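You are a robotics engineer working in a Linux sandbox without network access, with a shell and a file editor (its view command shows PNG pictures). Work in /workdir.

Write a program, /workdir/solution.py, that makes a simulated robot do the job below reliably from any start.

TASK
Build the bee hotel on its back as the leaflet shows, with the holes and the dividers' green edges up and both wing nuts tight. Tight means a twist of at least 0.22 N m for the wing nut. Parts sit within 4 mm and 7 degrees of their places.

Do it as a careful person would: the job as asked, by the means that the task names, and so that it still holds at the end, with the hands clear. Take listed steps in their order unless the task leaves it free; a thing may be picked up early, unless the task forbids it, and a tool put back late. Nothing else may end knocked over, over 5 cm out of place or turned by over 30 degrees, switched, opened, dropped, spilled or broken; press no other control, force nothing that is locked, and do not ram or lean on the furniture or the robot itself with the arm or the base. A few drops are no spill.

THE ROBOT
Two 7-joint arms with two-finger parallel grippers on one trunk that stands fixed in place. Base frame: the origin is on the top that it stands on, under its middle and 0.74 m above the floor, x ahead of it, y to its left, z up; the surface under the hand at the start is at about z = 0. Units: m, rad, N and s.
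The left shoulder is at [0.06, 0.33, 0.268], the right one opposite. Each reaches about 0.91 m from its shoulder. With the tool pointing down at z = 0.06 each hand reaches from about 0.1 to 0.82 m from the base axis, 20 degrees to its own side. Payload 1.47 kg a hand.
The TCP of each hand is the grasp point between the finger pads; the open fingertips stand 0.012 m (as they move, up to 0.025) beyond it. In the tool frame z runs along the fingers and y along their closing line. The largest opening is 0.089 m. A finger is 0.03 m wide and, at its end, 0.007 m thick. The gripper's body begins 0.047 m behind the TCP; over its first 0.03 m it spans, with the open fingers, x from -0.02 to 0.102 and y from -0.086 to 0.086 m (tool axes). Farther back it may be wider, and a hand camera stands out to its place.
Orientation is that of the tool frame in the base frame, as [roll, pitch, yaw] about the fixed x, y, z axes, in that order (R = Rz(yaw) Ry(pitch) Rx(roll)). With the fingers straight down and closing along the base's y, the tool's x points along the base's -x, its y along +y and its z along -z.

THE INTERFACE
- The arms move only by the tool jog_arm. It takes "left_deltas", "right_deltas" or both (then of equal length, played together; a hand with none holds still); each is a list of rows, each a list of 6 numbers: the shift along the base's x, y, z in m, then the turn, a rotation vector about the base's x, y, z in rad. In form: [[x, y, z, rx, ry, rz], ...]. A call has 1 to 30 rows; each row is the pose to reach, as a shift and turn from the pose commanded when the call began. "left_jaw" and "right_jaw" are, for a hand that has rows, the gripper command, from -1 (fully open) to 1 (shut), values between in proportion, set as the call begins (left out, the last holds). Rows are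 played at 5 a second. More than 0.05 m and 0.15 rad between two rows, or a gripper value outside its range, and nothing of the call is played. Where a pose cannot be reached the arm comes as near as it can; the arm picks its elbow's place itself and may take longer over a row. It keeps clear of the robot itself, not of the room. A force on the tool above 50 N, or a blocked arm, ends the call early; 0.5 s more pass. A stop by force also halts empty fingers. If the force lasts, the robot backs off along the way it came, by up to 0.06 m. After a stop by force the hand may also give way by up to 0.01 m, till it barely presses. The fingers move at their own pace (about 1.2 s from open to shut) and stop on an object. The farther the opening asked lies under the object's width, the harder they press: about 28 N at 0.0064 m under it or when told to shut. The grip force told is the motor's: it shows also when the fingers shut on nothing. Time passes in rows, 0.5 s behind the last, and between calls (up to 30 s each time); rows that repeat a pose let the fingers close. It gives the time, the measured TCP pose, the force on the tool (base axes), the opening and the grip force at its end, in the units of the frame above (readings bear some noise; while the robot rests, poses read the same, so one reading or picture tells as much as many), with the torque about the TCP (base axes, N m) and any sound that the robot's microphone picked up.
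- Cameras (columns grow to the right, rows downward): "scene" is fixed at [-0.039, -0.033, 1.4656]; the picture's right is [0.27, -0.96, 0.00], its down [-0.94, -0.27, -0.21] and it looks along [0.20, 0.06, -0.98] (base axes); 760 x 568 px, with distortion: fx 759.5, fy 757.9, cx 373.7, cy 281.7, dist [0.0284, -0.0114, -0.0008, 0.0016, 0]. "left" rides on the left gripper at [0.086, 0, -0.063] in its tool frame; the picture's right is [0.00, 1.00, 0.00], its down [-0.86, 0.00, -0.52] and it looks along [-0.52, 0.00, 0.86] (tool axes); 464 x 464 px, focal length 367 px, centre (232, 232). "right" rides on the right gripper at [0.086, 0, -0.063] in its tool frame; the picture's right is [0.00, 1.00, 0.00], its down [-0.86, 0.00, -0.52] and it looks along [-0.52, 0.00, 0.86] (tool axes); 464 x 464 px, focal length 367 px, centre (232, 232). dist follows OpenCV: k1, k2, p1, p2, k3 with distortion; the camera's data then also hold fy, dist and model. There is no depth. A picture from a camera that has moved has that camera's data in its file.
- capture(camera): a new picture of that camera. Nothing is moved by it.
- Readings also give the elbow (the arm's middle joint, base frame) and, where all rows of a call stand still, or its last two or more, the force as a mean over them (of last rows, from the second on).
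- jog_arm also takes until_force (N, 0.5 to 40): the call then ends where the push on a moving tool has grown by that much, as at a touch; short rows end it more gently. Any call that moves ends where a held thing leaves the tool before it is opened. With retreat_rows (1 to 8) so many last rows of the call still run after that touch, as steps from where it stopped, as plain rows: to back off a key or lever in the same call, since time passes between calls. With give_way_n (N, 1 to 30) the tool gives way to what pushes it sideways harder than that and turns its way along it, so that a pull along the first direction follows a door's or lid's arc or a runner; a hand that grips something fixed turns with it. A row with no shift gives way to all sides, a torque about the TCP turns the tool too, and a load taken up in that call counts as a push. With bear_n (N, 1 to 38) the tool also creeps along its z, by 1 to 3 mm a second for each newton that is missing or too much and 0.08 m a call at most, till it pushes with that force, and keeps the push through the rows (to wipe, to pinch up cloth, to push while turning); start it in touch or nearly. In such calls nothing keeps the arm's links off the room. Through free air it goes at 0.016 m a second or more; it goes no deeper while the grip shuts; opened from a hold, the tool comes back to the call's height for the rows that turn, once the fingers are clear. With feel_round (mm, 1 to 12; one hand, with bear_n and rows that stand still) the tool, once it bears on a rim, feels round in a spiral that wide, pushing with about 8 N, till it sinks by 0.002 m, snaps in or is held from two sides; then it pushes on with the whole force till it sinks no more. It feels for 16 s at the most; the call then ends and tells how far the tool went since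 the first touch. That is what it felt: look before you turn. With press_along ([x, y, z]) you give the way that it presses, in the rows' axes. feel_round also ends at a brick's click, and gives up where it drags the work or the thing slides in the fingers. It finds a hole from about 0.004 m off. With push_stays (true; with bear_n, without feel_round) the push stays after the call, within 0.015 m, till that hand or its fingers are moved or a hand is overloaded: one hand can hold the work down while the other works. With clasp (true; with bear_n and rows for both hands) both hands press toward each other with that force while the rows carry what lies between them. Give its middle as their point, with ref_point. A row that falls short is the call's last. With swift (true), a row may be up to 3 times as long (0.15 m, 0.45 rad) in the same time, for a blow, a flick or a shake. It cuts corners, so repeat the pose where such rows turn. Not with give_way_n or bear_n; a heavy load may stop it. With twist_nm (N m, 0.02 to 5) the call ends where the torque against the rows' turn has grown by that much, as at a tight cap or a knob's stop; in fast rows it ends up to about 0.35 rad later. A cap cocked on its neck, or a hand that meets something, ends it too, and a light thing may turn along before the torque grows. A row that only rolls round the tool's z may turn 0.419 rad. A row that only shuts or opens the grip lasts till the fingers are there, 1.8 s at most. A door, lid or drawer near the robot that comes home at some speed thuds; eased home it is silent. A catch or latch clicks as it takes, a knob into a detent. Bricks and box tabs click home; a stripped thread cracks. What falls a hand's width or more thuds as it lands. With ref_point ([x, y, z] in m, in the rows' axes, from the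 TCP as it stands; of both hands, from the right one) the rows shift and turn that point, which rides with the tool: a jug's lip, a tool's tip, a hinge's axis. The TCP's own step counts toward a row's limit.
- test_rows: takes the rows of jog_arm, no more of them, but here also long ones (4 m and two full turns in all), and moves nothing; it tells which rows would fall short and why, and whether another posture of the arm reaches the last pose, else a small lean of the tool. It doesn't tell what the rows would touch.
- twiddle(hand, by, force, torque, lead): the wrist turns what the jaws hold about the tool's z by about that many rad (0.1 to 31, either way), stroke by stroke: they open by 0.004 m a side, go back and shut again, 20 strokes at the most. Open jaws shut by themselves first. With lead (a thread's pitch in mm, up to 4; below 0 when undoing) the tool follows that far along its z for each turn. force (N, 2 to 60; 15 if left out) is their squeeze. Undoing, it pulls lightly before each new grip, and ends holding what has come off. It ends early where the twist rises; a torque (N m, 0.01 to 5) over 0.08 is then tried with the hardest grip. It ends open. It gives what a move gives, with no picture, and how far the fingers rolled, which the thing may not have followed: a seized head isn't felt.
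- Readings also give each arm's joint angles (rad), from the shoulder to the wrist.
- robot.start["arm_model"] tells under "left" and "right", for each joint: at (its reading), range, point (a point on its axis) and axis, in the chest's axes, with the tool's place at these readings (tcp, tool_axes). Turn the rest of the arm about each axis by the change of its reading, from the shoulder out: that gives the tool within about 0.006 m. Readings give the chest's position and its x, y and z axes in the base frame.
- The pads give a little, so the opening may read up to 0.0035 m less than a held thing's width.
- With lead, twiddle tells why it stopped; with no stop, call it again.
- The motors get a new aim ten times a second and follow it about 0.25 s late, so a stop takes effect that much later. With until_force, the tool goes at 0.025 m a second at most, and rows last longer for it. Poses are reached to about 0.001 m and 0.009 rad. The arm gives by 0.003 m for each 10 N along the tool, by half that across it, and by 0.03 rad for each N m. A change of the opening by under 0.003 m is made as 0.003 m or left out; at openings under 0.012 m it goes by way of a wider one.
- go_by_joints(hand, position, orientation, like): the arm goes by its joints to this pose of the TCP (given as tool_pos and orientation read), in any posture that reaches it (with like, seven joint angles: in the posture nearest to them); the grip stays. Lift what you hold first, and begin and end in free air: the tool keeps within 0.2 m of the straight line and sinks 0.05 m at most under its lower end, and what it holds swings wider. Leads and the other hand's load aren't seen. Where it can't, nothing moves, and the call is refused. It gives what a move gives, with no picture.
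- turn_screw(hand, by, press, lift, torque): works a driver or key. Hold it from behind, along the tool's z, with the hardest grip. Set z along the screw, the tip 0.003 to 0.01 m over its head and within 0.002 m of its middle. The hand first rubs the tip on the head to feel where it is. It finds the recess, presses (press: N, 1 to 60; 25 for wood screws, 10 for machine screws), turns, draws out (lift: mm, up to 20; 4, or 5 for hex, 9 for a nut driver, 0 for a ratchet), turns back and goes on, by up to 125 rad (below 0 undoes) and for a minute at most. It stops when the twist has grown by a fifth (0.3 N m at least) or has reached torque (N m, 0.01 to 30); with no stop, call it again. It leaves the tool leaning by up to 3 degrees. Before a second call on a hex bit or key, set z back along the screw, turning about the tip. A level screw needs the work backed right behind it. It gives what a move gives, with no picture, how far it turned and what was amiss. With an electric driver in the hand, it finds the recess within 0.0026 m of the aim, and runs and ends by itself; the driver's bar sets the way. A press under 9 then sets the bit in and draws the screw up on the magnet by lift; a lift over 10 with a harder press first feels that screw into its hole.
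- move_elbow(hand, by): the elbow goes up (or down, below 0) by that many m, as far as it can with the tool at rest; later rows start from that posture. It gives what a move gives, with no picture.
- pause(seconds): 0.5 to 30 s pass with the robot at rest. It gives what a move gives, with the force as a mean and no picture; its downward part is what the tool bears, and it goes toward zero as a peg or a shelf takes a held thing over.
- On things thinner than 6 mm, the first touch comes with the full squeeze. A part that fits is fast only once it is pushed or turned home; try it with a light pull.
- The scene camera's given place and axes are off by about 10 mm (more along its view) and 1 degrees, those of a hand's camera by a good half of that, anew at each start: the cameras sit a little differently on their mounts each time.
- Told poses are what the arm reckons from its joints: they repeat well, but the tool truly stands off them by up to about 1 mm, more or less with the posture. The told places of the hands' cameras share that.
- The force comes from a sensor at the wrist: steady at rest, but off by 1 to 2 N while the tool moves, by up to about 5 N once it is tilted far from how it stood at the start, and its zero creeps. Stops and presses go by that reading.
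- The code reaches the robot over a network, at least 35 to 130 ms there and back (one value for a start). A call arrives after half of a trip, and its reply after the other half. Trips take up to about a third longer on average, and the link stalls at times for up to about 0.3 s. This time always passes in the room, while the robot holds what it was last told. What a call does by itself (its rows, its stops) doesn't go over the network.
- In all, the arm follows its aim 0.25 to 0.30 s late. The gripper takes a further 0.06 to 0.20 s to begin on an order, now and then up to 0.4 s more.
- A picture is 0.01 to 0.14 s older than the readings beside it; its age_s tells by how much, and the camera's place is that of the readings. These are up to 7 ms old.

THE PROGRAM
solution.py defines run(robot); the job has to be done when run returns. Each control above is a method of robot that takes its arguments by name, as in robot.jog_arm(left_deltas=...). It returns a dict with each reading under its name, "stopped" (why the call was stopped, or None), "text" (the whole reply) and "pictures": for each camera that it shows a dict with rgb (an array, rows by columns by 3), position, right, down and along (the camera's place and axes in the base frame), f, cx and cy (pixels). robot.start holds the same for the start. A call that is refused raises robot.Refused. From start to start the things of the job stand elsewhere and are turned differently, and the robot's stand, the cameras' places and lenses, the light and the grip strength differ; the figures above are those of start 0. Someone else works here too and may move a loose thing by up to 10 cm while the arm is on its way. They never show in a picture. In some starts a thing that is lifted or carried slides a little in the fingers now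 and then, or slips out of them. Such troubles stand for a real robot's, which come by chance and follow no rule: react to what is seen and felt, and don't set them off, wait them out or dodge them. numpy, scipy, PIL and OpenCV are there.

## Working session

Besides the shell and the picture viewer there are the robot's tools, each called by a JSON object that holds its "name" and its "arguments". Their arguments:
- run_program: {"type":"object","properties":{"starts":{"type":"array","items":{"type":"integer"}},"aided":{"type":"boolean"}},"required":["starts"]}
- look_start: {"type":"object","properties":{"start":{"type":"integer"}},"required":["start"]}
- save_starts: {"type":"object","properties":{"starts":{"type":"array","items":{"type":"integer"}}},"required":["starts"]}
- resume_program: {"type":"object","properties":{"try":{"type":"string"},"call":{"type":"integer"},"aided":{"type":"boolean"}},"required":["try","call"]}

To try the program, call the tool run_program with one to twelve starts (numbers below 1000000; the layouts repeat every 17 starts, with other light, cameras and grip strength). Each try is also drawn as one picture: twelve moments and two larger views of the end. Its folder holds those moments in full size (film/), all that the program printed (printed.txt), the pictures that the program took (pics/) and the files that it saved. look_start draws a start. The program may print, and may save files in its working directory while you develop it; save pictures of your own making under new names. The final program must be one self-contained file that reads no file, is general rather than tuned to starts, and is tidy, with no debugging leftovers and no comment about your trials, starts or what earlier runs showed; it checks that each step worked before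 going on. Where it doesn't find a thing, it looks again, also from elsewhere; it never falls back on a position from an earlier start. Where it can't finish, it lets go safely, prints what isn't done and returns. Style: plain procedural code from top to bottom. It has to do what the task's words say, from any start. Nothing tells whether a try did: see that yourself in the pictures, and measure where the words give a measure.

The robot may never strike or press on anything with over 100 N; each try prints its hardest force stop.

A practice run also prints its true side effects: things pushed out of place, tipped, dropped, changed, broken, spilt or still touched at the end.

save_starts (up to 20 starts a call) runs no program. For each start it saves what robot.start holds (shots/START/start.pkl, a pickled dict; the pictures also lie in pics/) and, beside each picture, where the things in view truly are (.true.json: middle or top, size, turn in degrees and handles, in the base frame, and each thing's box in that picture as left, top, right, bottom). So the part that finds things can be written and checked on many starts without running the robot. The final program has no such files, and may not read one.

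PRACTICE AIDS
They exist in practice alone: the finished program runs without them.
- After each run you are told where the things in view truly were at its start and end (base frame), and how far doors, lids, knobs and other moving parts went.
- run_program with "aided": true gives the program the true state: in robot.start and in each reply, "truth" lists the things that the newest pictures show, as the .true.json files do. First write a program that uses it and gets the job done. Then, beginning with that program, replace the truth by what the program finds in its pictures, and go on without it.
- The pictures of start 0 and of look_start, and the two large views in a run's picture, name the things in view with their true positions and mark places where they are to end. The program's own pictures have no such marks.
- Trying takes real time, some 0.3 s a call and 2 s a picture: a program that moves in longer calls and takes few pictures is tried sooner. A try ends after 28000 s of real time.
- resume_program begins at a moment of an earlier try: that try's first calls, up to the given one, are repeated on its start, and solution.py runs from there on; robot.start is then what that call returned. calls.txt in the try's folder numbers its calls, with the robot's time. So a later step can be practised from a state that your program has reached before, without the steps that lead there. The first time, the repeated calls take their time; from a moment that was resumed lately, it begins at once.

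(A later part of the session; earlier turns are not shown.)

{"name": "run_program", "arguments": {"starts": [1,6,7,8], "aided": true}}

```text
start 1: the program ran to its end; ended at 766 s after 537 calls; force stops 0; side effects: none; picture: runs/020_start1/film.png
truly, at the start (base frame, m): hotel case middle [0.353, 0.007, 0.053], turned -101.0 degrees; long divider middle [0.268, 0.3, 0.039], turned -90.0 degrees; short divider middle [0.192, 0.3, 0.039], turned -90.0 degrees; short divider middle [0.23, 0.3, 0.039], turned -90.0 degrees; drilled block middle [0.294, -0.214, 0.033], turned 20.0 degrees; drilled block middle [0.171, 0.084, 0.033], turned 130.0 degrees; drilled log middle [0.173, -0.223, 0.033], turned 126.0 degrees; drilled log middle [0.193, -0.377, 0.033], turned -101.0 degrees; cane bundle middle [0.412, -0.383, 0.033], turned 145.0 degrees; cane bundle middle [0.374, -0.248, 0.033], turned -110.0 degrees; mesh guard middle [0.497, 0.399, 0.01], turned -63.0 degrees; wing nut middle [0.076, 0.191, 0.008], turned -145.0 degrees; wing nut middle [0.164, 0.018, 0.008], turned -158.0 degrees; leaflet middle [0.593, 0.01, 0.133], turned -92.0 degrees
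truly, at the end (base frame, m): hotel case middle [0.353, 0.007, 0.053], turned -102.0 degrees; long divider middle [0.323, 0.014, 0.041], turned -102.0 degrees; short divider middle [0.328, 0.041, 0.041], turned 168.0 degrees; short divider middle [0.317, -0.013, 0.041], turned -12.0 degrees; drilled block middle [0.362, 0.063, 0.041], turned -12.0 degrees; drilled block middle [0.284, -0.035, 0.041], turned 169.0 degrees; drilled log middle [0.339, -0.047, 0.041], turned 138.0 degrees; drilled log middle [0.308, 0.073, 0.041], turned -42.0 degrees; cane bundle middle [0.35, 0.008, 0.041], turned -165.0 degrees; cane bundle middle [0.296, 0.018, 0.041], turned -45.0 degrees; mesh guard middle [0.323, 0.013, 0.086], turned -102.0 degrees; wing nut middle [0.076, 0.191, 0.008], turned -145.0 degrees; wing nut middle [0.344, 0.116, 0.106], turned -100.0 degrees; leaflet middle [0.593, 0.01, 0.133], turned -92.0 degrees
Not finished: the lying nut cannot be reached

start 6: the program ran to its end; ended at 873 s after 561 calls; force stops 0; side effects: none; picture: runs/020_start6/film.png
truly, at the start (base frame, m): hotel case middle [0.22, 0.06, 0.053], turned -13.0 degrees; long divider middle [0.318, 0.35, 0.039], turned -90.0 degrees; short divider middle [0.242, 0.35, 0.039], turned -90.0 degrees; short divider middle [0.28, 0.35, 0.039], turned -90.0 degrees; drilled block middle [0.367, -0.219, 0.033], turned 164.0 degrees; drilled block middle [0.435, -0.058, 0.033], turned 151.0 degrees; drilled log middle [0.252, -0.152, 0.033], turned 151.0 degrees; drilled log middle [0.406, -0.346, 0.033], turned 68.0 degrees; cane bundle middle [0.341, -0.128, 0.033], turned 39.0 degrees; cane bundle middle [0.23, -0.271, 0.033], turned -102.0 degrees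; mesh guard middle [0.572, 0.469, 0.01], turned -158.0 degrees; wing nut middle [0.514, -0.225, 0.008], turned -119.0 degrees; wing nut middle [0.126, -0.122, 0.008], turned -38.0 degrees; leaflet middle [0.656, 0.133, 0.133], turned -91.0 degrees
truly, at the end (base frame, m): hotel case middle [0.22, 0.06, 0.053], turned -14.0 degrees; long divider middle [0.212, 0.03, 0.041], turned -14.0 degrees; short divider middle [0.239, 0.023, 0.041], turned -104.0 degrees; short divider middle [0.185, 0.037, 0.041], turned -104.0 degrees; drilled block middle [0.259, -0.011, 0.041], turned 75.0 degrees; drilled log middle [0.273, 0.044, 0.041], turned -130.0 degrees; cane bundle middle [0.205, 0.001, 0.041], turned 46.0 degrees; cane bundle middle [0.219, 0.056, 0.041], turned -77.0 degrees; mesh guard middle [0.212, 0.028, 0.086], turned 166.0 degrees; wing nut middle [0.314, 0.005, 0.106], turned -131.0 degrees

start 7: the program ran to its end; ended at 1006 s after 625 calls; force stops 0; side effects: none; picture: runs/020_start7/film.png
truly, at the start (base frame, m): hotel case middle [0.241, 0.043, 0.053], turned 115.0 degrees; long divider middle [0.318, 0.3, 0.039], turned -90.0 degrees; short divider middle [0.242, 0.3, 0.039], turned -90.0 degrees; short divider middle [0.28, 0.3, 0.039], turned -90.0 degrees; drilled block middle [0.321, -0.368, 0.033], turned -144.0 degrees; drilled block middle [0.411, -0.213, 0.033], turned 118.0 degrees; drilled log middle [0.585, -0.311, 0.033], turned 98.0 degrees; cane bundle middle [0.427, -0.139, 0.033], turned 0.0 degrees; cane bundle middle [0.498, 0.082, 0.033], turned 102.0 degrees; mesh guard middle [0.441, 0.354, 0.01], turned -88.0 degrees; wing nut middle [0.467, -0.044, 0.008], turned 151.0 degrees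; wing nut middle [0.279, -0.277, 0.008], turned 167.0 degrees; leaflet middle [0.655, 0.01, 0.133], turned -93.0 degrees
truly, at the end (base frame, m): hotel case middle [0.242, 0.042, 0.053], turned 115.0 degrees; short divider middle [0.258, 0.081, 0.041], turned 25.0 degrees; short divider middle [0.283, 0.03, 0.041], turned 25.0 degrees; drilled block middle [0.27, -0.005, 0.041], turned -65.0 degrees; drilled block middle [0.273, 0.118, 0.041], turned -155.0 degrees; drilled log middle [0.321, 0.016, 0.041], turned 50.0 degrees; drilled log middle [0.222, 0.094, 0.041], turned 175.0 degrees; cane bundle middle [0.245, 0.043, 0.041], turned 51.0 degrees; cane bundle middle [0.296, 0.067, 0.041], turned 112.0 degrees; mesh guard middle [0.271, 0.055, 0.086], turned 115.0 degrees; wing nut middle [0.226, 0.15, 0.106], turned -88.0 degrees; wing nut middle [0.315, -0.039, 0.106], turned 3.0 degrees

start 8: the program ran to its end; ended at 833 s after 590 calls; force stops 0; side effects: none; picture: runs/020_start8/film.png
truly, at the start (base frame, m): hotel case middle [0.331, 0.152, 0.053], turned -72.0 degrees; long divider middle [0.268, 0.4, 0.039], turned -90.0 degrees; short divider middle [0.192, 0.4, 0.039], turned -90.0 degrees; short divider middle [0.23, 0.4, 0.039], turned -90.0 degrees; drilled block middle [0.35, -0.297, 0.033], turned 173.0 degrees; drilled block middle [0.161, 0.115, 0.033], turned -77.0 degrees; drilled log middle [0.373, -0.128, 0.033], turned 3.0 degrees; drilled log middle [0.405, -0.049, 0.033], turned 105.0 degrees; cane bundle middle [0.263, -0.17, 0.033], turned -80.0 degrees; cane bundle middle [0.187, -0.162, 0.033], turned -120.0 degrees; mesh guard middle [0.506, 0.516, 0.01], turned -163.0 degrees; wing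 nut middle [0.111, 0.18, 0.008], turned 88.0 degrees; wing nut middle [0.091, 0.104, 0.008], turned 135.0 degrees; leaflet middle [0.589, 0.084, 0.133], turned -85.0 degrees
truly, at the end (base frame, m): hotel case middle [0.331, 0.152, 0.053], turned -73.0 degrees; long divider middle [0.301, 0.143, 0.041], turned -72.0 degrees; short divider middle [0.294, 0.169, 0.041], turned 17.0 degrees; short divider middle [0.31, 0.116, 0.041], turned -163.0 degrees; drilled block middle [0.313, 0.203, 0.041], turned -73.0 degrees; drilled block middle [0.293, 0.08, 0.041], turned -72.0 degrees; drilled log middle [0.258, 0.188, 0.041], turned 45.0 degrees; drilled log middle [0.345, 0.098, 0.041], turned 104.0 degrees; cane bundle middle [0.327, 0.151, 0.041], turned -76.0 degrees; cane bundle middle [0.274, 0.133, 0.041], turned -132.0 degrees; mesh guard middle [0.302, 0.142, 0.086], turned 108.0 degrees; wing nut middle [0.111, 0.18, 0.008], turned 88.0 degrees; wing nut middle [0.333, 0.044, 0.106], turned -38.0 degrees; leaflet middle [0.589, 0.084, 0.133], turned -85.0 degrees
Not finished: the lying nut cannot be reached
```

```bash
cd /workdir; python3 dev/sum.py 020
```

```text
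== 020_start1
   long divider | 65 109s NOTE not recognised, share there 0.7967
   long divider | 84 135s NOTE straighten right False [-1.587, 0.552, 2.217, 2.848, -0.276, 0.232, -0.503]
   short divide | 108 171s down: short by 31.2806 force [0.6 0.5 0. ]
   short divide | 134 210s no route right [ 0.2828 -0.0079 0.1872]
   block right  | 151 235s near 0.032 0.0569 [-3.2129 3.4583] -0.0819 TRUE [ 0.8 60.4 0.5] yaw 7.1 tilt 0
   block right  | 151 235s TROUBLE the block is not between the fingers
   block right  | 179 270s NOTE not recognised, share there 0.0361
   block right  | 179 270s TROUBLE the block is not where it was
   standing nut | 449 665s no route right [0.07 0.1983 0.1101]
   standing nut | 453 673s no route left [0.07 0.1983 0.1101]
   standing nut | 453 673s NOTE straighten right True [0.485, -0.803, -1.077, 1.92, -0.691, 1.655, 0.599]
   standing nut | 455 675s NOTE straighten right True [0.264, -0.623, 0.012, 2.217, 0.003, 1.55, 0.272]
   standing nut | 455 675s no route right [0.07 0.1983 0.1101]
   standing nut | 457 679s NOTE straighten left True [0.541, -0.883, -1.068, 1.916, -0.75, 1.707, 0.656]
   standing nut | 459 681s NOTE straighten left True [0.267, -0.625, 0.009, 2.217, 0.005, 1.553, 0.276]
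   standing nut | 460 681s TROUBLE the lying nut cannot be reached
   standing nut | 463 684s no route right [0.07 0.1983 0.1101]
   standing nut | 464 684s no route left [0.07 0.1983 0.1101]
   standing nut | 464 684s NOTE straighten right True [-0.22, -0.307, -0.749, 1.97, -0.213, 1.403, 0.192]
   standing nut | 466 687s NOTE straighten right True [0.255, -0.625, 0.012, 2.217, 0.009, 1.55, 0.265]
   standing nut | 466 687s no route right [0.07 0.1983 0.1101]
   standing nut | 468 690s NOTE straighten left True [-0.213, -0.312, -0.756, 1.972, -0.215, 1.403, 0.195]
   standing nut | 470 693s NOTE straighten left True [0.26, -0.621, 0.009, 2.213, 0.007, 1.553, 0.267]
   standing nut | 471 693s TROUBLE the lying nut cannot be reached
   standing nut | 474 697s no route right [0.07 0.1983 0.1101]
   standing nut | 475 697s no route left [0.07 0.1983 0.1101]
   standing nut | 475 697s NOTE straighten right True [-0.222, -0.302, -0.752, 1.967, -0.206, 1.403, 0.182]
   standing nut | 477 699s NOTE straighten right True [0.255, -0.623, 0.016, 2.215, 0.009, 1.552, 0.265]
   standing nut | 477 699s no route right [0.07 0.1983 0.1101]
   standing nut | 479 703s NOTE straighten left True [-0.213, -0.312, -0.752, 1.972, -0.216, 1.403, 0.192]
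   standing nut | 481 705s NOTE straighten left True [0.26, -0.621, 0.017, 2.213, 0.005, 1.552, 0.276]
   standing nut | 482 705s TROUBLE the lying nut cannot be reached
   standing nut | 485 708s no route right [0.07 0.1983 0.1101]
   standing nut | 486 708s no route left [0.07 0.1983 0.1101]
   standing nut | 486 708s NOTE straighten right True [-0.195, -0.312, -0.766, 1.969, -0.22, 1.408, 0.199]
   standing nut | 488 711s NOTE straighten right True [0.272, -0.625, 0.009, 2.218, 0.0, 1.548, 0.281]
   standing nut | 488 711s no route right [0.07 0.1983 0.1101]
   standing nut | 490 714s NOTE straighten left True [-0.22, -0.312, -0.749, 1.974, -0.213, 1.401, 0.194]
   standing nut | 492 716s NOTE straighten left True [0.257, -0.627, 0.021, 2.217, 0.007, 1.548, 0.274]
   standing nut | 493 716s TROUBLE the lying nut cannot be reached
   standing nut | 496 719s no route right [0.07 0.1983 0.1101]
   standing nut | 497 719s no route left [0.07 0.1983 0.1101]
   standing nut | 497 719s NOTE straighten right True [-0.204, -0.316, -0.763, 1.972, -0.216, 1.405, 0.195]
   standing nut | 499 721s NOTE straighten right True [0.271, -0.625, 0.009, 2.217, 0.005, 1.552, 0.274]
   standing nut | 499 721s no route right [0.07 0.1983 0.1101]
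   standing nut | 501 725s NOTE straighten left True [-0.225, -0.312, -0.744, 1.974, -0.215, 1.401, 0.192]
   standing nut | 503 727s NOTE straighten left True [0.251, -0.621, 0.017, 2.213, 0.007, 1.552, 0.269]
   standing nut | 504 727s TROUBLE the lying nut cannot be reached
   standing nut | 507 731s no route right [0.07 0.1983 0.1101]
   standing nut | 508 731s no route left [0.07 0.1983 0.1101]
   standing nut | 508 731s NOTE straighten right True [-0.208, -0.311, -0.754, 1.97, -0.22, 1.407, 0.197]
   standing nut | 510 734s NOTE straighten right True [0.264, -0.623, 0.009, 2.213, 0.005, 1.553, 0.274]
   standing nut | 510 734s no route right [0.07 0.1983 0.1101]
   standing nut | 512 738s NOTE straighten left True [-0.225, -0.309, -0.745, 1.972, -0.209, 1.401, 0.192]
   standing nut | 514 741s NOTE straighten left True [0.251, -0.627, 0.016, 2.215, 0.009, 1.55, 0.264]
   standing nut | 515 741s TROUBLE the lying nut cannot be reached
   standing nut | 518 745s no route right [0.07 0.1983 0.1101]
   standing nut | 519 745s no route left [0.07 0.1983 0.1101]
   standing nut | 519 745s NOTE straighten right True [-0.216, -0.307, -0.749, 1.97, -0.216, 1.405, 0.194]
   standing nut | 521 748s NOTE straighten right True [0.257, -0.623, 0.012, 2.215, 0.007, 1.552, 0.271]
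   standing nut | 521 748s no route right [0.07 0.1983 0.1101]
   standing nut | 523 752s NOTE straighten left True [-0.199, -0.312, -0.763, 1.969, -0.22, 1.408, 0.195]
   standing nut | 525 754s NOTE straighten left True [0.269, -0.621, 0.005, 2.213, 0.0, 1.553, 0.272]
   standing nut | 526 754s TROUBLE the lying nut cannot be reached
   standing nut | 529 758s no route right [0.07 0.1983 0.1101]
   standing nut | 530 758s no route left [0.07 0.1983 0.1101]
   standing nut | 530 758s NOTE straighten right True [-0.222, -0.309, -0.747, 1.972, -0.209, 1.403, 0.187]
   standing nut | 532 761s NOTE straighten right True [0.255, -0.62, 0.023, 2.211, 0.007, 1.555, 0.272]
   standing nut | 532 761s no route right [0.07 0.1983 0.1101]
   standing nut | 534 764s NOTE straighten left True [-0.209, -0.314, -0.756, 1.974, -0.218, 1.403, 0.197]
   standing nut | 536 766s NOTE straighten left True [0.264, -0.623, 0.017, 2.217, 0.002, 1.55, 0.279]
   standing nut | 537 766s TROUBLE the lying nut cannot be reached
   failed tests 43 ; last: 537 766s checkpoint 11
== 020_start6
   short divide | 98 162s in hand 0.9695 [ 0.9 -0.1 -2.1] [ 0. -0. -0.] width 0.0059 TRUE [ 0.9 1. -2. ] yaw 0.1 tilt 0
   short divide | 100 164s in hand 0.9731 [-0. 0. -0.3] [-0. -0. -0.] width 0.0059 TRUE [ 0.9 0.9 -2.3] yaw 0.0 tilt 0
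   short divide | 102 172s down: short by 1.8864 force [ 0. -0.4 0.6]
   short divide | 120 192s in hand 0.9871 [ 0.3 -0. -1.9] [-0. -0. -0.2] width 0.0059 TRUE [ 0.2 0.4 -2.2] yaw -0.2 tilt 0
   block right  | 142 224s in hand 0.7432 [-1.6 -0. 2. ] [ 0. -0. -0.1] width 0.0473 TRUE [ 1.3 -0.5 1.9] yaw 0.6 tilt 0
   guard left c | 269 405s near 0.032 0.3049 [1.9884 3.2135] 0.0047 TRUE [57.2 7.6 0. ] yaw 0.5 tilt 0
   guard left c | 269 405s TROUBLE the guard is not between the fingers
   guard left c | 291 432s case 0.5234 [-1.0482 1.0208] -0.7807 TRUE [ 0.8 -1.3 0.5] yaw 0.9 tilt 0
   guard left c | 293 437s down: short by 12.9332 force [ 0.5 0.6 -0.8]
   guard left c | 297 440s in hand 0.6985 [0.3 0. 0.1] [-0. -3.1 -0. ] width 0.02 TRUE [-0.3 0.3 0.7] yaw -0.1 tilt 4
   failed tests 0 ; last: 559 868s checkpoint 12
== 020_start7
   short divide | 95 160s no route right [0.2492 0.0173 0.1872]
   short divide | 117 196s no route right [0.2487 0.017 0.1872]
   block right  | 164 271s in hand 0.698 [-2.6 0.1 1.9] [-0. -0. 0.3] width 0.0472 TRUE [-1.1 2.1 1.8] yaw -0.3 tilt 0
   block right  | 166 273s in hand 0.698 [-0.2 0. 0.2] [-0. -0. -0.2] width 0.0472 TRUE [-1. 2.4 2.5] yaw 0.1 tilt 0
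   guard left c | 279 443s case 0.649 [-0.0697 -4.0057] 0.33 TRUE [-3.3 -1.3 0.5] yaw 0.4 tilt 0
   guard left c | 281 446s down: short by 23.5435 force [-0.4 -0.4 -0.4]
   guard left c | 285 449s case 0.7199 [-0.1041 3.9991] -0.0127 TRUE [0.2 0.5 0.5] yaw 0.4 tilt 0
   guard left c | 287 450s case 0.3744 [ 5.7532 -5.3886] -0.199 TRUE [-2.1 -7.1 0.5] yaw 0.6 tilt 0
   guard left c | 296 462s TROUBLE the case is not where it was
   guard left c | 301 476s NOTE put back [-0.3309 0.3743 0.183 ]
   guard left c | 323 507s case 0.4655 [ 4.8868 -3.9818] -0.068 TRUE [-1.1 -5.5 0.5] yaw 0.5 tilt 0
   guard left c | 332 518s TROUBLE the case is not where it was
   guard left c | 336 528s NOTE put back [ 0.2077 -0.4012 0.4435]
   guard left c | 358 561s case 0.5663 [-0.1489 -5.899 ] -0.0762 TRUE [-4.6 -2.1 0.5] yaw 0.6 tilt 0
   guard left c | 360 564s down: short by 23.583 force [-0.3 -0.7 -0.2]
   guard left c | 364 567s case 0.6212 [1.1437 5.3877] -0.0395 TRUE [ 0.8 -0.8 0.5] yaw 0.6 tilt 0
   failed tests 1 ; last: 622 999s checkpoint 12
== 020_start8
    | 62 81s NOTE straighten right False [-1.234, -0.236, 2.327, 1.794, 0.183, 1.192, -2.042]
   short divide | 102 165s no route left [0.2769 0.1056 0.1872]
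   short divide | 102 165s no route left [0.2596 0.1589 0.1872]
   short divide | 124 196s no route left [0.2602 0.1587 0.1872]
   short divide | 127 200s in hand 0.9589 [-3.4 0.2 1.7] [-0. -0. -0.3] width 0.0059 TRUE [-0.1 -0.1 -1.5] yaw -0.4 tilt 4
   short divide | 131 207s down: short by 34.273 force [ 0.2 0.5 -5.3]
   short divide | 136 216s in hand 0.9497 [-2.5 0.6 8.8] [-0. -0. -0.2] width 0.0059 TRUE [-2.9 -0.6 5.4] yaw -0.3 tilt 6
   short divide | 138 218s in hand 0.9701 [ 0.1 -0.1 -1. ] [ 0. -0. -0.] width 0.0059 TRUE [-2.6 0.7 4.5] yaw -0.2 tilt 6
   short divide | 140 224s down: short by 59.0373 force [-0.1 -0.1 0.9]
   short divide | 144 226s in hand 0.8764 [0. 0.2 1.8] [ 0. -0. -0.2] width 0.0059 TRUE [-3.7 -0.1 5.9] yaw -0.4 tilt 6
   short divide | 146 227s in hand 0.9195 [ 0. -0.2 -2.3] [ 0. -0. 0.2] width 0.0059 TRUE [-2.6 0.3 4.5] yaw -0.3 tilt 6
   short divide | 148 232s down: short by 58.3103 force [-0.3 0.4 0.6]
   short divide | 149 233s TROUBLE the short divider does not go into its place
   short divide | 149 233s no route left [0.1927 0.4344 0.1241]
   short divide | 149 233s NOTE straighten left True [1.456, -0.866, -0.311, 2.929, -0.853, 1.21, 1.932]
   short divide | 155 245s NOTE put back [-0.198 0.4058 1.5884]
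   short divide | 176 273s no route left [0.2606 0.1588 0.1872]
   short divide | 179 278s in hand 0.9272 [-0.8 -0.2 -2.8] [ 0. -0. 0.] width 0.0059 TRUE [-0.9 0. -2.2] yaw -0.5 tilt 0
   short divide | 181 279s in hand 0.9352 [ 0. -0. 0.] [ 0. -0. 0.] width 0.0059 TRUE [-1.4 0.4 -3. ] yaw -0.4 tilt 0
   short divide | 183 282s down: short by 65.0254 force [ 1.8 0.5 -0.6]
   short divide | 188 291s in hand 0.938 [-0.5 0.4 3.5] [-0. 0. -0.2] width 0.0059 TRUE [-0.8 0.3 0.2] yaw 0.4 tilt 0
   guard left c | 359 529s no route right [0.0973 0.1106 0.1101]
   lying nut le | 371 545s no route left [0.48 0.4 0.2 ]
   lying nut le | 371 545s no route left [0.48 0.46 0.2 ]
   lying nut le | 371 545s no route left [0.42 0.46 0.2 ]
   lying nut le | 371 545s no route left [0.42 0.4 0.2 ]
   lying nut le | 371 545s no route left [0.42 0.34 0.2 ]
   lying nut le | 371 545s no route left [0.48 0.34 0.2 ]
   lying nut le | 371 545s NOTE straighten left True [1.274, -0.77, 0.161, 3.04, 0.143, 0.869, 2.086]
   standing nut | 488 736s no route right [0.1047 0.1796 0.1111]
   standing nut | 488 736s no route right [0.1048 0.1768 0.1111]
   standing nut | 488 736s no route right [0.105 0.1823 0.1111]
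   standing nut | 488 736s no route left [0.1047 0.1796 0.1111]
   standing nut | 488 736s no route left [0.1048 0.1768 0.1111]
   standing nut | 489 736s NOTE straighten right True [-0.824, -0.222, -0.241, 1.976, -0.056, 1.381, 0.049]
   standing nut | 491 739s NOTE straighten right True [0.269, -0.63, 0.009, 2.22, 0.002, 1.546, 0.278]
   standing nut | 492 739s NOTE straighten right True [0.269, -0.63, 0.009, 2.22, 0.002, 1.546, 0.278]
   standing nut | 495 742s NOTE straighten left True [-0.059, -0.367, -0.869, 1.969, -0.276, 1.419, 0.251]
   standing nut | 497 745s NOTE straighten left True [0.265, -0.621, 0.005, 2.213, 0.005, 1.552, 0.269]
   standing nut | 498 745s NOTE straighten left True [0.265, -0.621, 0.005, 2.213, 0.005, 1.552, 0.269]
   standing nut | 499 745s TROUBLE the lying nut cannot be reached
   standing nut | 501 748s no route right [0.1047 0.1796 0.1111]
   standing nut | 501 748s no route right [0.1048 0.1768 0.1111]
   standing nut | 501 748s no route right [0.105 0.1823 0.1111]
   standing nut | 501 748s no route left [0.1047 0.1796 0.1111]
   standing nut | 501 748s no route left [0.1048 0.1768 0.1111]
   standing nut | 502 748s NOTE straighten right True [-0.215, -0.314, -0.754, 1.972, -0.213, 1.403, 0.194]
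   standing nut | 504 752s NOTE straighten right True [0.26, -0.625, 0.012, 2.215, 0.003, 1.552, 0.269]
   standing nut | 505 752s NOTE straighten right True [0.26, -0.625, 0.012, 2.215, 0.003, 1.552, 0.269]
   standing nut | 508 756s NOTE straighten left True [-0.216, -0.302, -0.754, 1.963, -0.209, 1.407, 0.188]
   standing nut | 510 757s NOTE straighten left True [0.257, -0.625, 0.016, 2.217, 0.005, 1.552, 0.272]
   standing nut | 511 757s NOTE straighten left True [0.257, -0.625, 0.016, 2.217, 0.005, 1.552, 0.272]
   standing nut | 512 757s TROUBLE the lying nut cannot be reached
   standing nut | 514 762s no route right [0.1047 0.1796 0.1111]
   standing nut | 514 762s no route right [0.1048 0.1768 0.1111]
   standing nut | 514 762s no route right [0.105 0.1823 0.1111]
   standing nut | 514 762s no route left [0.1047 0.1796 0.1111]
   standing nut | 514 762s no route left [0.1048 0.1768 0.1111]
   standing nut | 515 762s NOTE straighten right True [-0.223, -0.311, -0.744, 1.972, -0.215, 1.401, 0.195]
   standing nut | 517 765s NOTE straighten right True [0.253, -0.621, 0.012, 2.213, 0.01, 1.553, 0.267]
   standing nut | 518 765s NOTE straighten right True [0.253, -0.621, 0.012, 2.213, 0.01, 1.553, 0.267]
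   standing nut | 521 769s NOTE straighten left True [-0.225, -0.304, -0.745, 1.969, -0.209, 1.407, 0.187]
   standing nut | 523 770s NOTE straighten left True [0.253, -0.623, 0.023, 2.215, 0.007, 1.553, 0.271]
   standing nut | 524 770s NOTE straighten left True [0.253, -0.623, 0.023, 2.215, 0.007, 1.553, 0.271]
   standing nut | 525 770s TROUBLE the lying nut cannot be reached
   standing nut | 527 774s no route right [0.1047 0.1796 0.1111]
   standing nut | 527 774s no route right [0.1048 0.1768 0.1111]
   standing nut | 527 774s no route right [0.105 0.1823 0.1111]
   standing nut | 527 774s no route left [0.1047 0.1796 0.1111]
   standing nut | 527 774s no route left [0.1048 0.1768 0.1111]
   standing nut | 528 774s NOTE straighten right True [-0.201, -0.312, -0.764, 1.969, -0.215, 1.407, 0.19]
   standing nut | 530 776s NOTE straighten right True [0.269, -0.625, 0.014, 2.217, 0.0, 1.552, 0.281]
   standing nut | 531 776s NOTE straighten right True [0.269, -0.625, 0.014, 2.217, 0.0, 1.552, 0.281]
   standing nut | 534 780s NOTE straighten left True [-0.195, -0.314, -0.764, 1.969, -0.223, 1.407, 0.199]
   standing nut | 536 782s NOTE straighten left True [0.274, -0.623, 0.0, 2.215, 0.003, 1.552, 0.272]
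   standing nut | 537 782s NOTE straighten left True [0.274, -0.623, 0.0, 2.215, 0.003, 1.552, 0.272]
   standing nut | 538 782s TROUBLE the lying nut cannot be reached
   standing nut | 540 786s no route right [0.1047 0.1796 0.1111]
   standing nut | 540 786s no route right [0.1048 0.1768 0.1111]
   standing nut | 540 786s no route right [0.105 0.1823 0.1111]
   standing nut | 540 786s no route left [0.1047 0.1796 0.1111]
   standing nut | 540 786s no route left [0.1048 0.1768 0.1111]
   standing nut | 541 786s NOTE straighten right True [-0.215, -0.312, -0.752, 1.972, -0.216, 1.403, 0.197]
   standing nut | 543 789s NOTE straighten right True [0.26, -0.623, 0.017, 2.215, 0.005, 1.552, 0.278]
   standing nut | 544 789s NOTE straighten right True [0.26, -0.623, 0.017, 2.215, 0.005, 1.552, 0.278]
   standing nut | 547 792s NOTE straighten left True [-0.208, -0.311, -0.757, 1.97, -0.216, 1.407, 0.195]
   standing nut | 549 794s NOTE straighten left True [0.265, -0.621, 0.009, 2.211, 0.003, 1.552, 0.271]
   standing nut | 550 794s NOTE straighten left True [0.265, -0.621, 0.009, 2.211, 0.003, 1.552, 0.271]
   standing nut | 551 794s TROUBLE the lying nut cannot be reached
   standing nut | 553 799s no route right [0.1047 0.1796 0.1111]
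   standing nut | 553 799s no route right [0.1048 0.1768 0.1111]
   standing nut | 553 799s no route right [0.105 0.1823 0.1111]
   standing nut | 553 799s no route left [0.1047 0.1796 0.1111]
   standing nut | 553 799s no route left [0.1048 0.1768 0.1111]
   standing nut | 554 799s NOTE straighten right True [-0.225, -0.312, -0.744, 1.976, -0.213, 1.4, 0.195]
   standing nut | 556 801s NOTE straighten right True [0.255, -0.623, 0.017, 2.217, 0.01, 1.55, 0.267]
   standing nut | 557 801s NOTE straighten right True [0.255, -0.623, 0.017, 2.217, 0.01, 1.55, 0.267]
   standing nut | 560 804s NOTE straighten left True [-0.216, -0.311, -0.749, 1.97, -0.216, 1.407, 0.192]
   standing nut | 562 807s NOTE straighten left True [0.258, -0.623, 0.01, 2.215, 0.007, 1.552, 0.267]
   standing nut | 563 807s NOTE straighten left True [0.258, -0.623, 0.01, 2.215, 0.007, 1.552, 0.267]
   standing nut | 564 807s TROUBLE the lying nut cannot be reached
   standing nut | 566 811s no route right [0.1047 0.1796 0.1111]
   standing nut | 566 811s no route right [0.1048 0.1768 0.1111]
   standing nut | 566 811s no route right [0.105 0.1823 0.1111]
   standing nut | 566 811s no route left [0.1047 0.1796 0.1111]
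   standing nut | 566 811s no route left [0.1048 0.1768 0.1111]
   standing nut | 567 811s NOTE straighten right True [-0.201, -0.316, -0.763, 1.97, -0.22, 1.407, 0.201]
   standing nut | 569 814s NOTE straighten right True [0.271, -0.62, 0.005, 2.211, 0.0, 1.553, 0.276]
   standing nut | 570 814s NOTE straighten right True [0.271, -0.62, 0.005, 2.211, 0.0, 1.553, 0.276]
   standing nut | 573 818s NOTE straighten left True [-0.227, -0.309, -0.745, 1.97, -0.208, 1.401, 0.187]
   standing nut | 575 820s NOTE straighten left True [0.251, -0.623, 0.023, 2.215, 0.009, 1.555, 0.271]
   standing nut | 576 820s NOTE straighten left True [0.251, -0.623, 0.023, 2.215, 0.009, 1.555, 0.271]
   standing nut | 577 820s TROUBLE the lying nut cannot be reached
   standing nut | 579 823s no route right [0.1047 0.1796 0.1111]
   standing nut | 579 823s no route right [0.1048 0.1768 0.1111]
   standing nut | 579 823s no route right [0.105 0.1823 0.1111]
   standing nut | 579 823s no route left [0.1047 0.1796 0.1111]
   standing nut | 579 823s no route left [0.1048 0.1768 0.1111]
   standing nut | 580 823s NOTE straighten right True [-0.208, -0.318, -0.756, 1.974, -0.218, 1.401, 0.192]
   standing nut | 582 827s NOTE straighten right True [0.264, -0.623, 0.009, 2.215, 0.003, 1.552, 0.272]
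   standing nut | 583 827s NOTE straighten right True [0.264, -0.623, 0.009, 2.215, 0.003, 1.552, 0.272]
   standing nut | 586 831s NOTE straighten left True [-0.197, -0.314, -0.764, 1.969, -0.223, 1.407, 0.201]
   standing nut | 588 832s NOTE straighten left True [0.272, -0.627, 0.009, 2.218, 0.0, 1.548, 0.279]
   standing nut | 589 832s NOTE straighten left True [0.272, -0.627, 0.009, 2.218, 0.0, 1.548, 0.279]
   standing nut | 590 832s TROUBLE the lying nut cannot be reached
   failed tests 60 ; last: 590 832s checkpoint 11
```

```bash
cd /workdir; ls; wc -l src/*.py; cat src/00_head.py src/10_shapes.py
```

```text
dev
pics
runs
shots
solution.py
src
start0
tmp
  103 src/00_head.py
  193 src/10_shapes.py
  192 src/20_vision.py
  177 src/25_find.py
  153 src/30_motion.py
  242 src/40_plan.py
  321 src/50_parts.py
  163 src/60_nuts.py
   64 src/90_run.py
 1608 total
"""Build the bee hotel: dividers, blocks, logs, cane bundles, mesh guard and two wing nuts.

Lengths are in metres and angles in radians. A pose is a 4 x 4 matrix in the base frame.
"""
import cv2
import numpy as np
from scipy.optimize import least_squares
from scipy.spatial.transform import Rotation
import pickle, time, traceback  #DEV

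PI = np.pi
MM = 0.001
HANDS = ('left', 'right')
SHOULDER = {'left': np.array([0.06, 0.33, 0.268]), 'right': np.array([0.06, -0.33, 0.268])}
SIDE = {'left': 1, 'right': -1}
OTHER = {'left': 'right', 'right': 'left'}
FULL_OPENING = 0.0888
CAMERA = np.array([[0, -0.855931, -0.51709, 0.0862], [1, 0, 0, 0], [0, -0.51709, 0.855931, -0.0625], [0, 0, 0, 1]])

state = {}


class Trouble(Exception):
    """A step didn't work out."""


class Lost(Trouble):
    """A part is nowhere to be seen."""


def log(*a):  #DEV
    a = [np.round(x, 4) if isinstance(x, (np.ndarray, float, np.floating)) else x for x in a]  #DEV
    if 'reading' not in state or state.get('offline'):  #DEV
        return print(*a) if state.get('verbose') else None  #DEV
    with open('log.txt', 'a') as f:  #DEV
        print('%d %.0fs' % (state.get('calls', 0), state['reading']['time']), *a, file=f)  #DEV


# ---------------------------------------------------------------- poses

def wrap(angle, period=2 * PI):
    return (angle + period / 2) % period - period / 2


def norm(v):
    return float(np.linalg.norm(v))


def rigid(position=(0, 0, 0), turn=(0, 0, 0)):
    pose = np.eye(4)
    pose[:3, :3] = Rotation.from_rotvec(turn).as_matrix()
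    pose[:3, 3] = position
    return pose


def flat(x, y, yaw, z=0.0):
    return rigid((x, y, z), (0, 0, yaw))


def inverse(pose):
    return np.linalg.inv(pose)


def apply(pose, points):
    return np.asarray(points) @ pose[:3, :3].T + pose[:3, 3]


def yaw_of(pose):
    return float(np.arctan2(pose[1, 0], pose[0, 0]))


def turn_of(pose):
    return Rotation.from_matrix(pose[:3, :3]).as_rotvec()


def shifted(pose, shift):
    return rigid(shift) @ pose


def at_height(pose, z):
    return shifted(pose, (0, 0, z - pose[2, 3]))


def tool_pose(position, heading, tilt=0.0):
    """Fingers down with the camera on the heading's side; a tilt swings the fingers that way."""
    return rigid(position, (0, 0, heading)) @ rigid(turn=(PI, 0, 0)) @ rigid(turn=(0, tilt, 0))


def lean_and_heading(pose):
    """Split a tool's orientation into a lean from the vertical and a heading."""
    axis = np.cross([0, 0, -1.0], pose[:3, 2])
    lean = axis * np.arctan2(norm(axis), -pose[2, 2]) / max(norm(axis), 1e-9)
    return lean, yaw_of(rigid(turn=-lean) @ pose)


def azimuth(hand, position):
    return float(np.arctan2(position[1] - SHOULDER[hand][1], position[0] - SHOULDER[hand][0]))


def radius(hand, position):
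    return norm(np.asarray(position)[:2] - SHOULDER[hand][:2])


# ---------------------------------------------------------------- the parts' shapes (given in mm)

def prism(outline, bottom, top):
    """A convex upright solid as planes; inside, every plane gives a value below zero."""
    outline = np.array(outline, float) * MM
    along = np.roll(outline, -1, 0) - outline
    normals = np.c_[along[:, 1], -along[:, 0]] / np.linalg.norm(along, axis=1)[:, None]
    normals *= np.sign(np.sum(normals * (outline - outline.mean(0)), 1))[:, None]
    sides = np.c_[normals, np.zeros(len(normals)), -np.sum(normals * outline, 1)]
    return np.vstack([sides, [0, 0, 1, -top * MM], [0, 0, -1, bottom * MM]])


def rectangle(x0, x1, y0, y1):
    return [(x0, y0), (x1, y0), (x1, y1), (x0, y1)]


def circle(x, y, r, count=16):
    return [(x + r * np.cos(a), y + r * np.sin(a)) for a in np.arange(count) * 2 * PI / count]


def ring(r, count):
    return circle(0, 0, r, count)


def box(x0, x1, y0, y1, z0, z1):
    return prism(rectangle(x0, x1, y0, y1), z0, z1)


def loop(outline, z):
    return [((*a, z), (*b, z)) for a, b in zip(outline, outline[1:] + outline[:1])]


def uprights(outline, z0, z1):
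    return [((*a, z0), (*a, z1)) for a in outline]


def make_shape(solids, lines, spacing=3.0):
    """Solids that hide things, and points with tangents along the edges that show in a picture."""
    points, tangents = [], []
    for a, b in np.array(lines, float):
        count = max(1, int(norm(b - a) / spacing))
        points.append(a + np.outer((np.arange(count) + 0.5) / count, b - a))
        tangents.append(np.tile((b - a) / norm(b - a), (count, 1)))
    return {'solids': solids, 'points': np.vstack(points) * MM, 'tangents': np.vstack(tangents)}


def placed(solids, pose):
    return [planes @ inverse(pose) for planes in solids]


def fingertip(width):
    """How far the fingers reach beyond the TCP; they swing on links as they shut."""
    return -0.0298 + np.sqrt(0.055 ** 2 - (width / 2 - 0.009) ** 2)


def finger_solids(width):
    half, tip = width / 2 / MM, fingertip(width) / MM
    return [box(-17.5, 17.5, s * (half - 1.0), s * (half + thick), tip - 90, end)
            for s in (1, -1) for thick, end in ((11, tip + 1.5), (34, tip - 22))]


RIM, FLOOR, STUD_X, STUD_TOP = 74 * MM, 8 * MM, 104 * MM, 105 * MM


def case_shape(inner_edges):
    """The case on its back. Its origin is on the table under the middle of the cells; y points to the roof."""
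    rim = rectangle(-92.9, 92.9, -64.7, 64.7)
    solids = [box(-92.9, 92.9, 53, 64.7, 0, 74.4), box(-92.9, 92.9, -64.7, -53, 0, 74.4),
              prism([(-93, 65), (93, 65), (0, 117)], 0, 70.4)]
    lines = loop(rim, 74.4) + loop([(92.9, 57), rim[1], rim[0], (-92.9, 57)], 0)[:3] + uprights(rim[:2], 3, 71)
    lines += loop(circle(0, 87.5, 8.8, 20), 70.4)
    for s in (1, -1):
        post = rectangle(s * 92.9, s * 114.9, -13.9, 13.9)
        roof = [(0, 127.5), (s * 110.2, 65.8), (s * 105.8, 57.8), (0, 117)]
        solids += [box(s * 81, s * 92.9, -64.7, 64.7, 0, 74.4), prism(post, 0, 80.2), prism(roof, 0, 82.1),
                   prism(circle(s * 104, 0, 3.3, 8), 0, 104.4)]
        lines += loop(post, 80.2) + uprights(post[1:3], 3, 77) + loop(circle(s * 104, 0, 3.3, 10), 104.4)
        lines += loop(roof, 82.1)[:3] + loop(roof, 0)[:2] + uprights(roof[1:3], 3, 80)
        lines.append(((s * 5, 114.2, 70.4), (s * 85, 69.4, 70.4)))
        if inner_edges:
            lines += [((a, s * 53, 73.8), (b, s * 53, 73.8)) for a, b in ((-77, -34), (-22, 22), (34, 77))]
            lines += [((s * 81.1, a, 73.8), (s * 81.1, b, 73.8)) for a, b in ((-49, -6), (6, 49))]
            lines += uprights([(s * 81.1, 4.1), (s * 81.1, -4.1)] + [(x, s * 53) for x in (-32, -23.7, 23.7, 32)], 20, 68)
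    return make_shape(solids, lines)


def fingers_shape(width):
    """The lower and the far edge of each finger pad, in the tool's frame."""
    tip = fingertip(width) / MM - 0.9
    return make_shape([], [edge for y in (width / 2 / MM, -width / 2 / MM) for edge in
                           (((-11, y, tip), (11, y, tip)), ((-14.5, y, tip - 3), (-14.5, y, tip - 17)))], 1.0)


def divider_shape(strips):
    """The green strips on top; their short ends count several times."""
    outlines = [loop(rectangle(a, b, -3.05, 3.05), 66) for a, b in strips]
    return make_shape([], [edge for outline in outlines for edge in outline[0::2] + 4 * outline[1::2]], 1.5)


def insert_shape(outline, rim, centres, r):
    lines = [edge for x, y in centres for edge in loop(circle(x, y, r, 8), 65)]
    return make_shape([prism(outline, 0, 65)], lines + loop(rim, 65))


def guard_shape():
    solids = [box(-115, 115, -10, 10, 5, 17.5)]
    lines = loop(BAR, 19.5) + loop(FRAME, 5.5) + loop(WINDOW, 5.5)
    for s in (1, -1):
        solids += [box(-91, 91, s * 54, s * 65, 0, 5.5), box(s * 81.5, s * 91, -65, 65, 0, 5.5)]
        lines += 2 * loop(circle(s * 104, 0, 4.7, 12), 18)
    return make_shape(solids, lines)


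def nut_side_shape():
    """The outline of a wing nut's wings, which lie along x."""
    lines = [((s * a[0], 1, a[1]), (s * b[0], 1, b[1])) for s in (1, -1) for a, b in zip(WING, WING[1:])]
    return make_shape([prism(ring(6.3, 12), 0, 11)], lines, 1.0)


def nut_top_shape():
    """What shines on a wing nut from above: the top of its hub and the tops of its wings."""
    lines = loop(ring(6.92, 24), 10) + loop(ring(4.21, 16), 10)
    for s in (1, -1):
        lines += [((s * 11, y, 19.8), (s * 16, y, 20.4)) for y in (1.47, -1.47)]
        lines += [((s * 17.9, -1.4, 19), (s * 17.9, 1.4, 19))]
    return make_shape([], lines, 1.0)


def moved_shape(shape, pose):
    return {'solids': placed(shape['solids'], pose), 'points': apply(pose, shape['points']),
            'tangents': shape['tangents'] @ pose[:3, :3].T}


EMPTY_CASE, FILLED_CASE = case_shape(True), case_shape(False)
BAR, FRAME, WINDOW = rectangle(-115, 115, -10, 10), rectangle(-91, 91, -65, 65), rectangle(-81.4, 81.4, -53.7, 53.7)
LONG_STRIPS, SHORT_STRIPS = [(-84.2, -33.3), (-22.8, 22.8), (33.3, 84.2)], [(-56, 56)]
SQUARE, ROUND = rectangle(-23.4, 23.4, -23.4, 23.4), ring(23.5, 16)
BLOCK_HOLES = [(x, y) for x in (-13.45, 0, 13.45) for y in (-13.45, 0, 13.45)]
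LOG_HOLES = [(0, 0)] + ring(12.17, 6)
CANES = [(0, 0)] + ring(9.37, 6) + ring(18.53, 12)
WING = [(8.6, 3.0), (13.1, 4.4), (18.9, 13.3), (18.3, 19.3), (16, 21.1), (11, 20.4), (7, 12.5)]
LAID_DOWN = rigid((0, 10.5 * MM, 8 * MM), (PI / 2, 0, 0))
ROOF = [(0, 128.5), (111, 66), (105, 57), (0, 116), (-105, 57), (-111, 66)]
NUT_OUTLINE = [(s * x, 10.5 - z) for s in (1, -1) for x, z in ([(8, 0)] + WING)[::s]]


def kind_of(shape, size, period, channel, level, pixel, turns, pattern, least, foot=0, bulk=None):
    """size: length, width and height. period: the turn after which it looks the same. foot: the height it stands at.
    pattern: outlines, seen from above at the given level, with the value that the channel has inside them.
    least: the match of the pattern and the share of edges from which on it counts as seen."""
    x, y, z = size[0] / 2, size[1] / 2, size[2]
    hull = make_shape([], loop(rectangle(-x, x, -y, y), 0) + loop(rectangle(-x, x, -y, y), z), 10)['points']
    return {'shape': shape, 'hull': hull, 'height': z * MM, 'period': period, 'channel': channel, 'level': level * MM,
            'pixel': pixel, 'turns': turns, 'pattern': pattern, 'least': least, 'foot': foot * MM,
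            'bulk': [box(-x, x, -y, y, 0, z)] if bulk is None else bulk}


def holes(centres, r, value=0):
    return [(circle(x, y, r), value) for x, y in centres]


KINDS = {
    'case': kind_of(FILLED_CASE, (230, 130, 105), 2 * PI, 'red', 78, 4, 60,
                    [(rectangle(-125, 125, -65, 145), 0), (ROOF, 1)], (0.6, 0.7),
                    bulk=FILLED_CASE['solids'] + [box(-93, 93, -65, 65, 0, 74)]),
    'leaflet': kind_of(None, (430, 210, 275), 2 * PI, 'paper', 0, 5, 120,
                       [(rectangle(-240, 240, -30, 20), 0), (rectangle(-213, 213, 0, 20), 1)], (0.6, 0),
                       bulk=[np.vstack([box(-215, 215, -5, 210, 0, 275), [0, -0.81, 0.587, -0.008]])]),
    'guard': kind_of(guard_shape(), (230, 130, 20), PI, 'green', 9, 3, 36,
                     [(rectangle(-125, 125, -78, 78), 0), (FRAME, 1), (WINDOW, 0), (BAR, 1)], (0.65, 0.6),
                     bulk=guard_shape()['solids'] + [prism(BAR, 5, 20)]),
    'long divider': kind_of(divider_shape(LONG_STRIPS), (168, 6, 66), PI, 'green', 66, 2, 72,
                            [(rectangle(-100, 100, -13, 13), 0)] + [(rectangle(*s, -4, 4), 1) for s in LONG_STRIPS],
                            (0.83, 0.6), foot=6),
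    'short divider': kind_of(divider_shape(SHORT_STRIPS), (112, 6, 66), PI, 'green', 66, 2, 72,
                             [(rectangle(-84, 84, -13, 13), 0), (rectangle(-56, 56, -4, 4), 1)], (0.86, 0.6), foot=6),
    'block': kind_of(insert_shape(SQUARE, SQUARE, BLOCK_HOLES, 3.47), (47, 47, 65), PI / 2, 'light', 65, 1.25, 12,
                     [(ring(22.8, 24), 1)] + holes(BLOCK_HOLES, 3.5), (0.6, 0.87)),
    'log': kind_of(insert_shape(ROUND, ring(21.24, 36), LOG_HOLES, 3.78), (40, 40, 65), PI / 3, 'light', 65, 1.25, 8,
                   [(ring(24, 24), 0), (ring(21.3, 24), 1)] + holes(LOG_HOLES, 3.8), (0.6, 0.87),
                   bulk=[prism(ROUND, 0, 65)]),
    'cane bundle': kind_of(insert_shape(ROUND, [], CANES, 3.09), (40, 40, 65), PI / 3, 'light', 65, 1.25, 12,
                           [(ring(22, 24), 0.5)] + holes(CANES, 4.7, 1) + holes(CANES, 3), (0.45, 0.87),
                           bulk=[prism(ROUND, 0, 65)]),
    'lying nut': kind_of(moved_shape(nut_side_shape(), LAID_DOWN), (38, 22, 16), 2 * PI, 'metal', 9, 1.5, 30,
                         [(ring(27, 24), 0), (NUT_OUTLINE, 1)], (0.6, 0.85)),
    'standing nut': kind_of(nut_top_shape(), (38, 16, 21), PI, 'metal', 10, 1.0, 1,
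                            [(ring(11, 24), 0), (ring(6.9, 24), 1), (ring(4.2, 24), 0)], (0.5, 0.75)),
}
DIVIDERS, INSERTS = ('long divider', 'short divider'), ('block', 'log', 'cane bundle')
NUTS = ('lying nut', 'standing nut')
```

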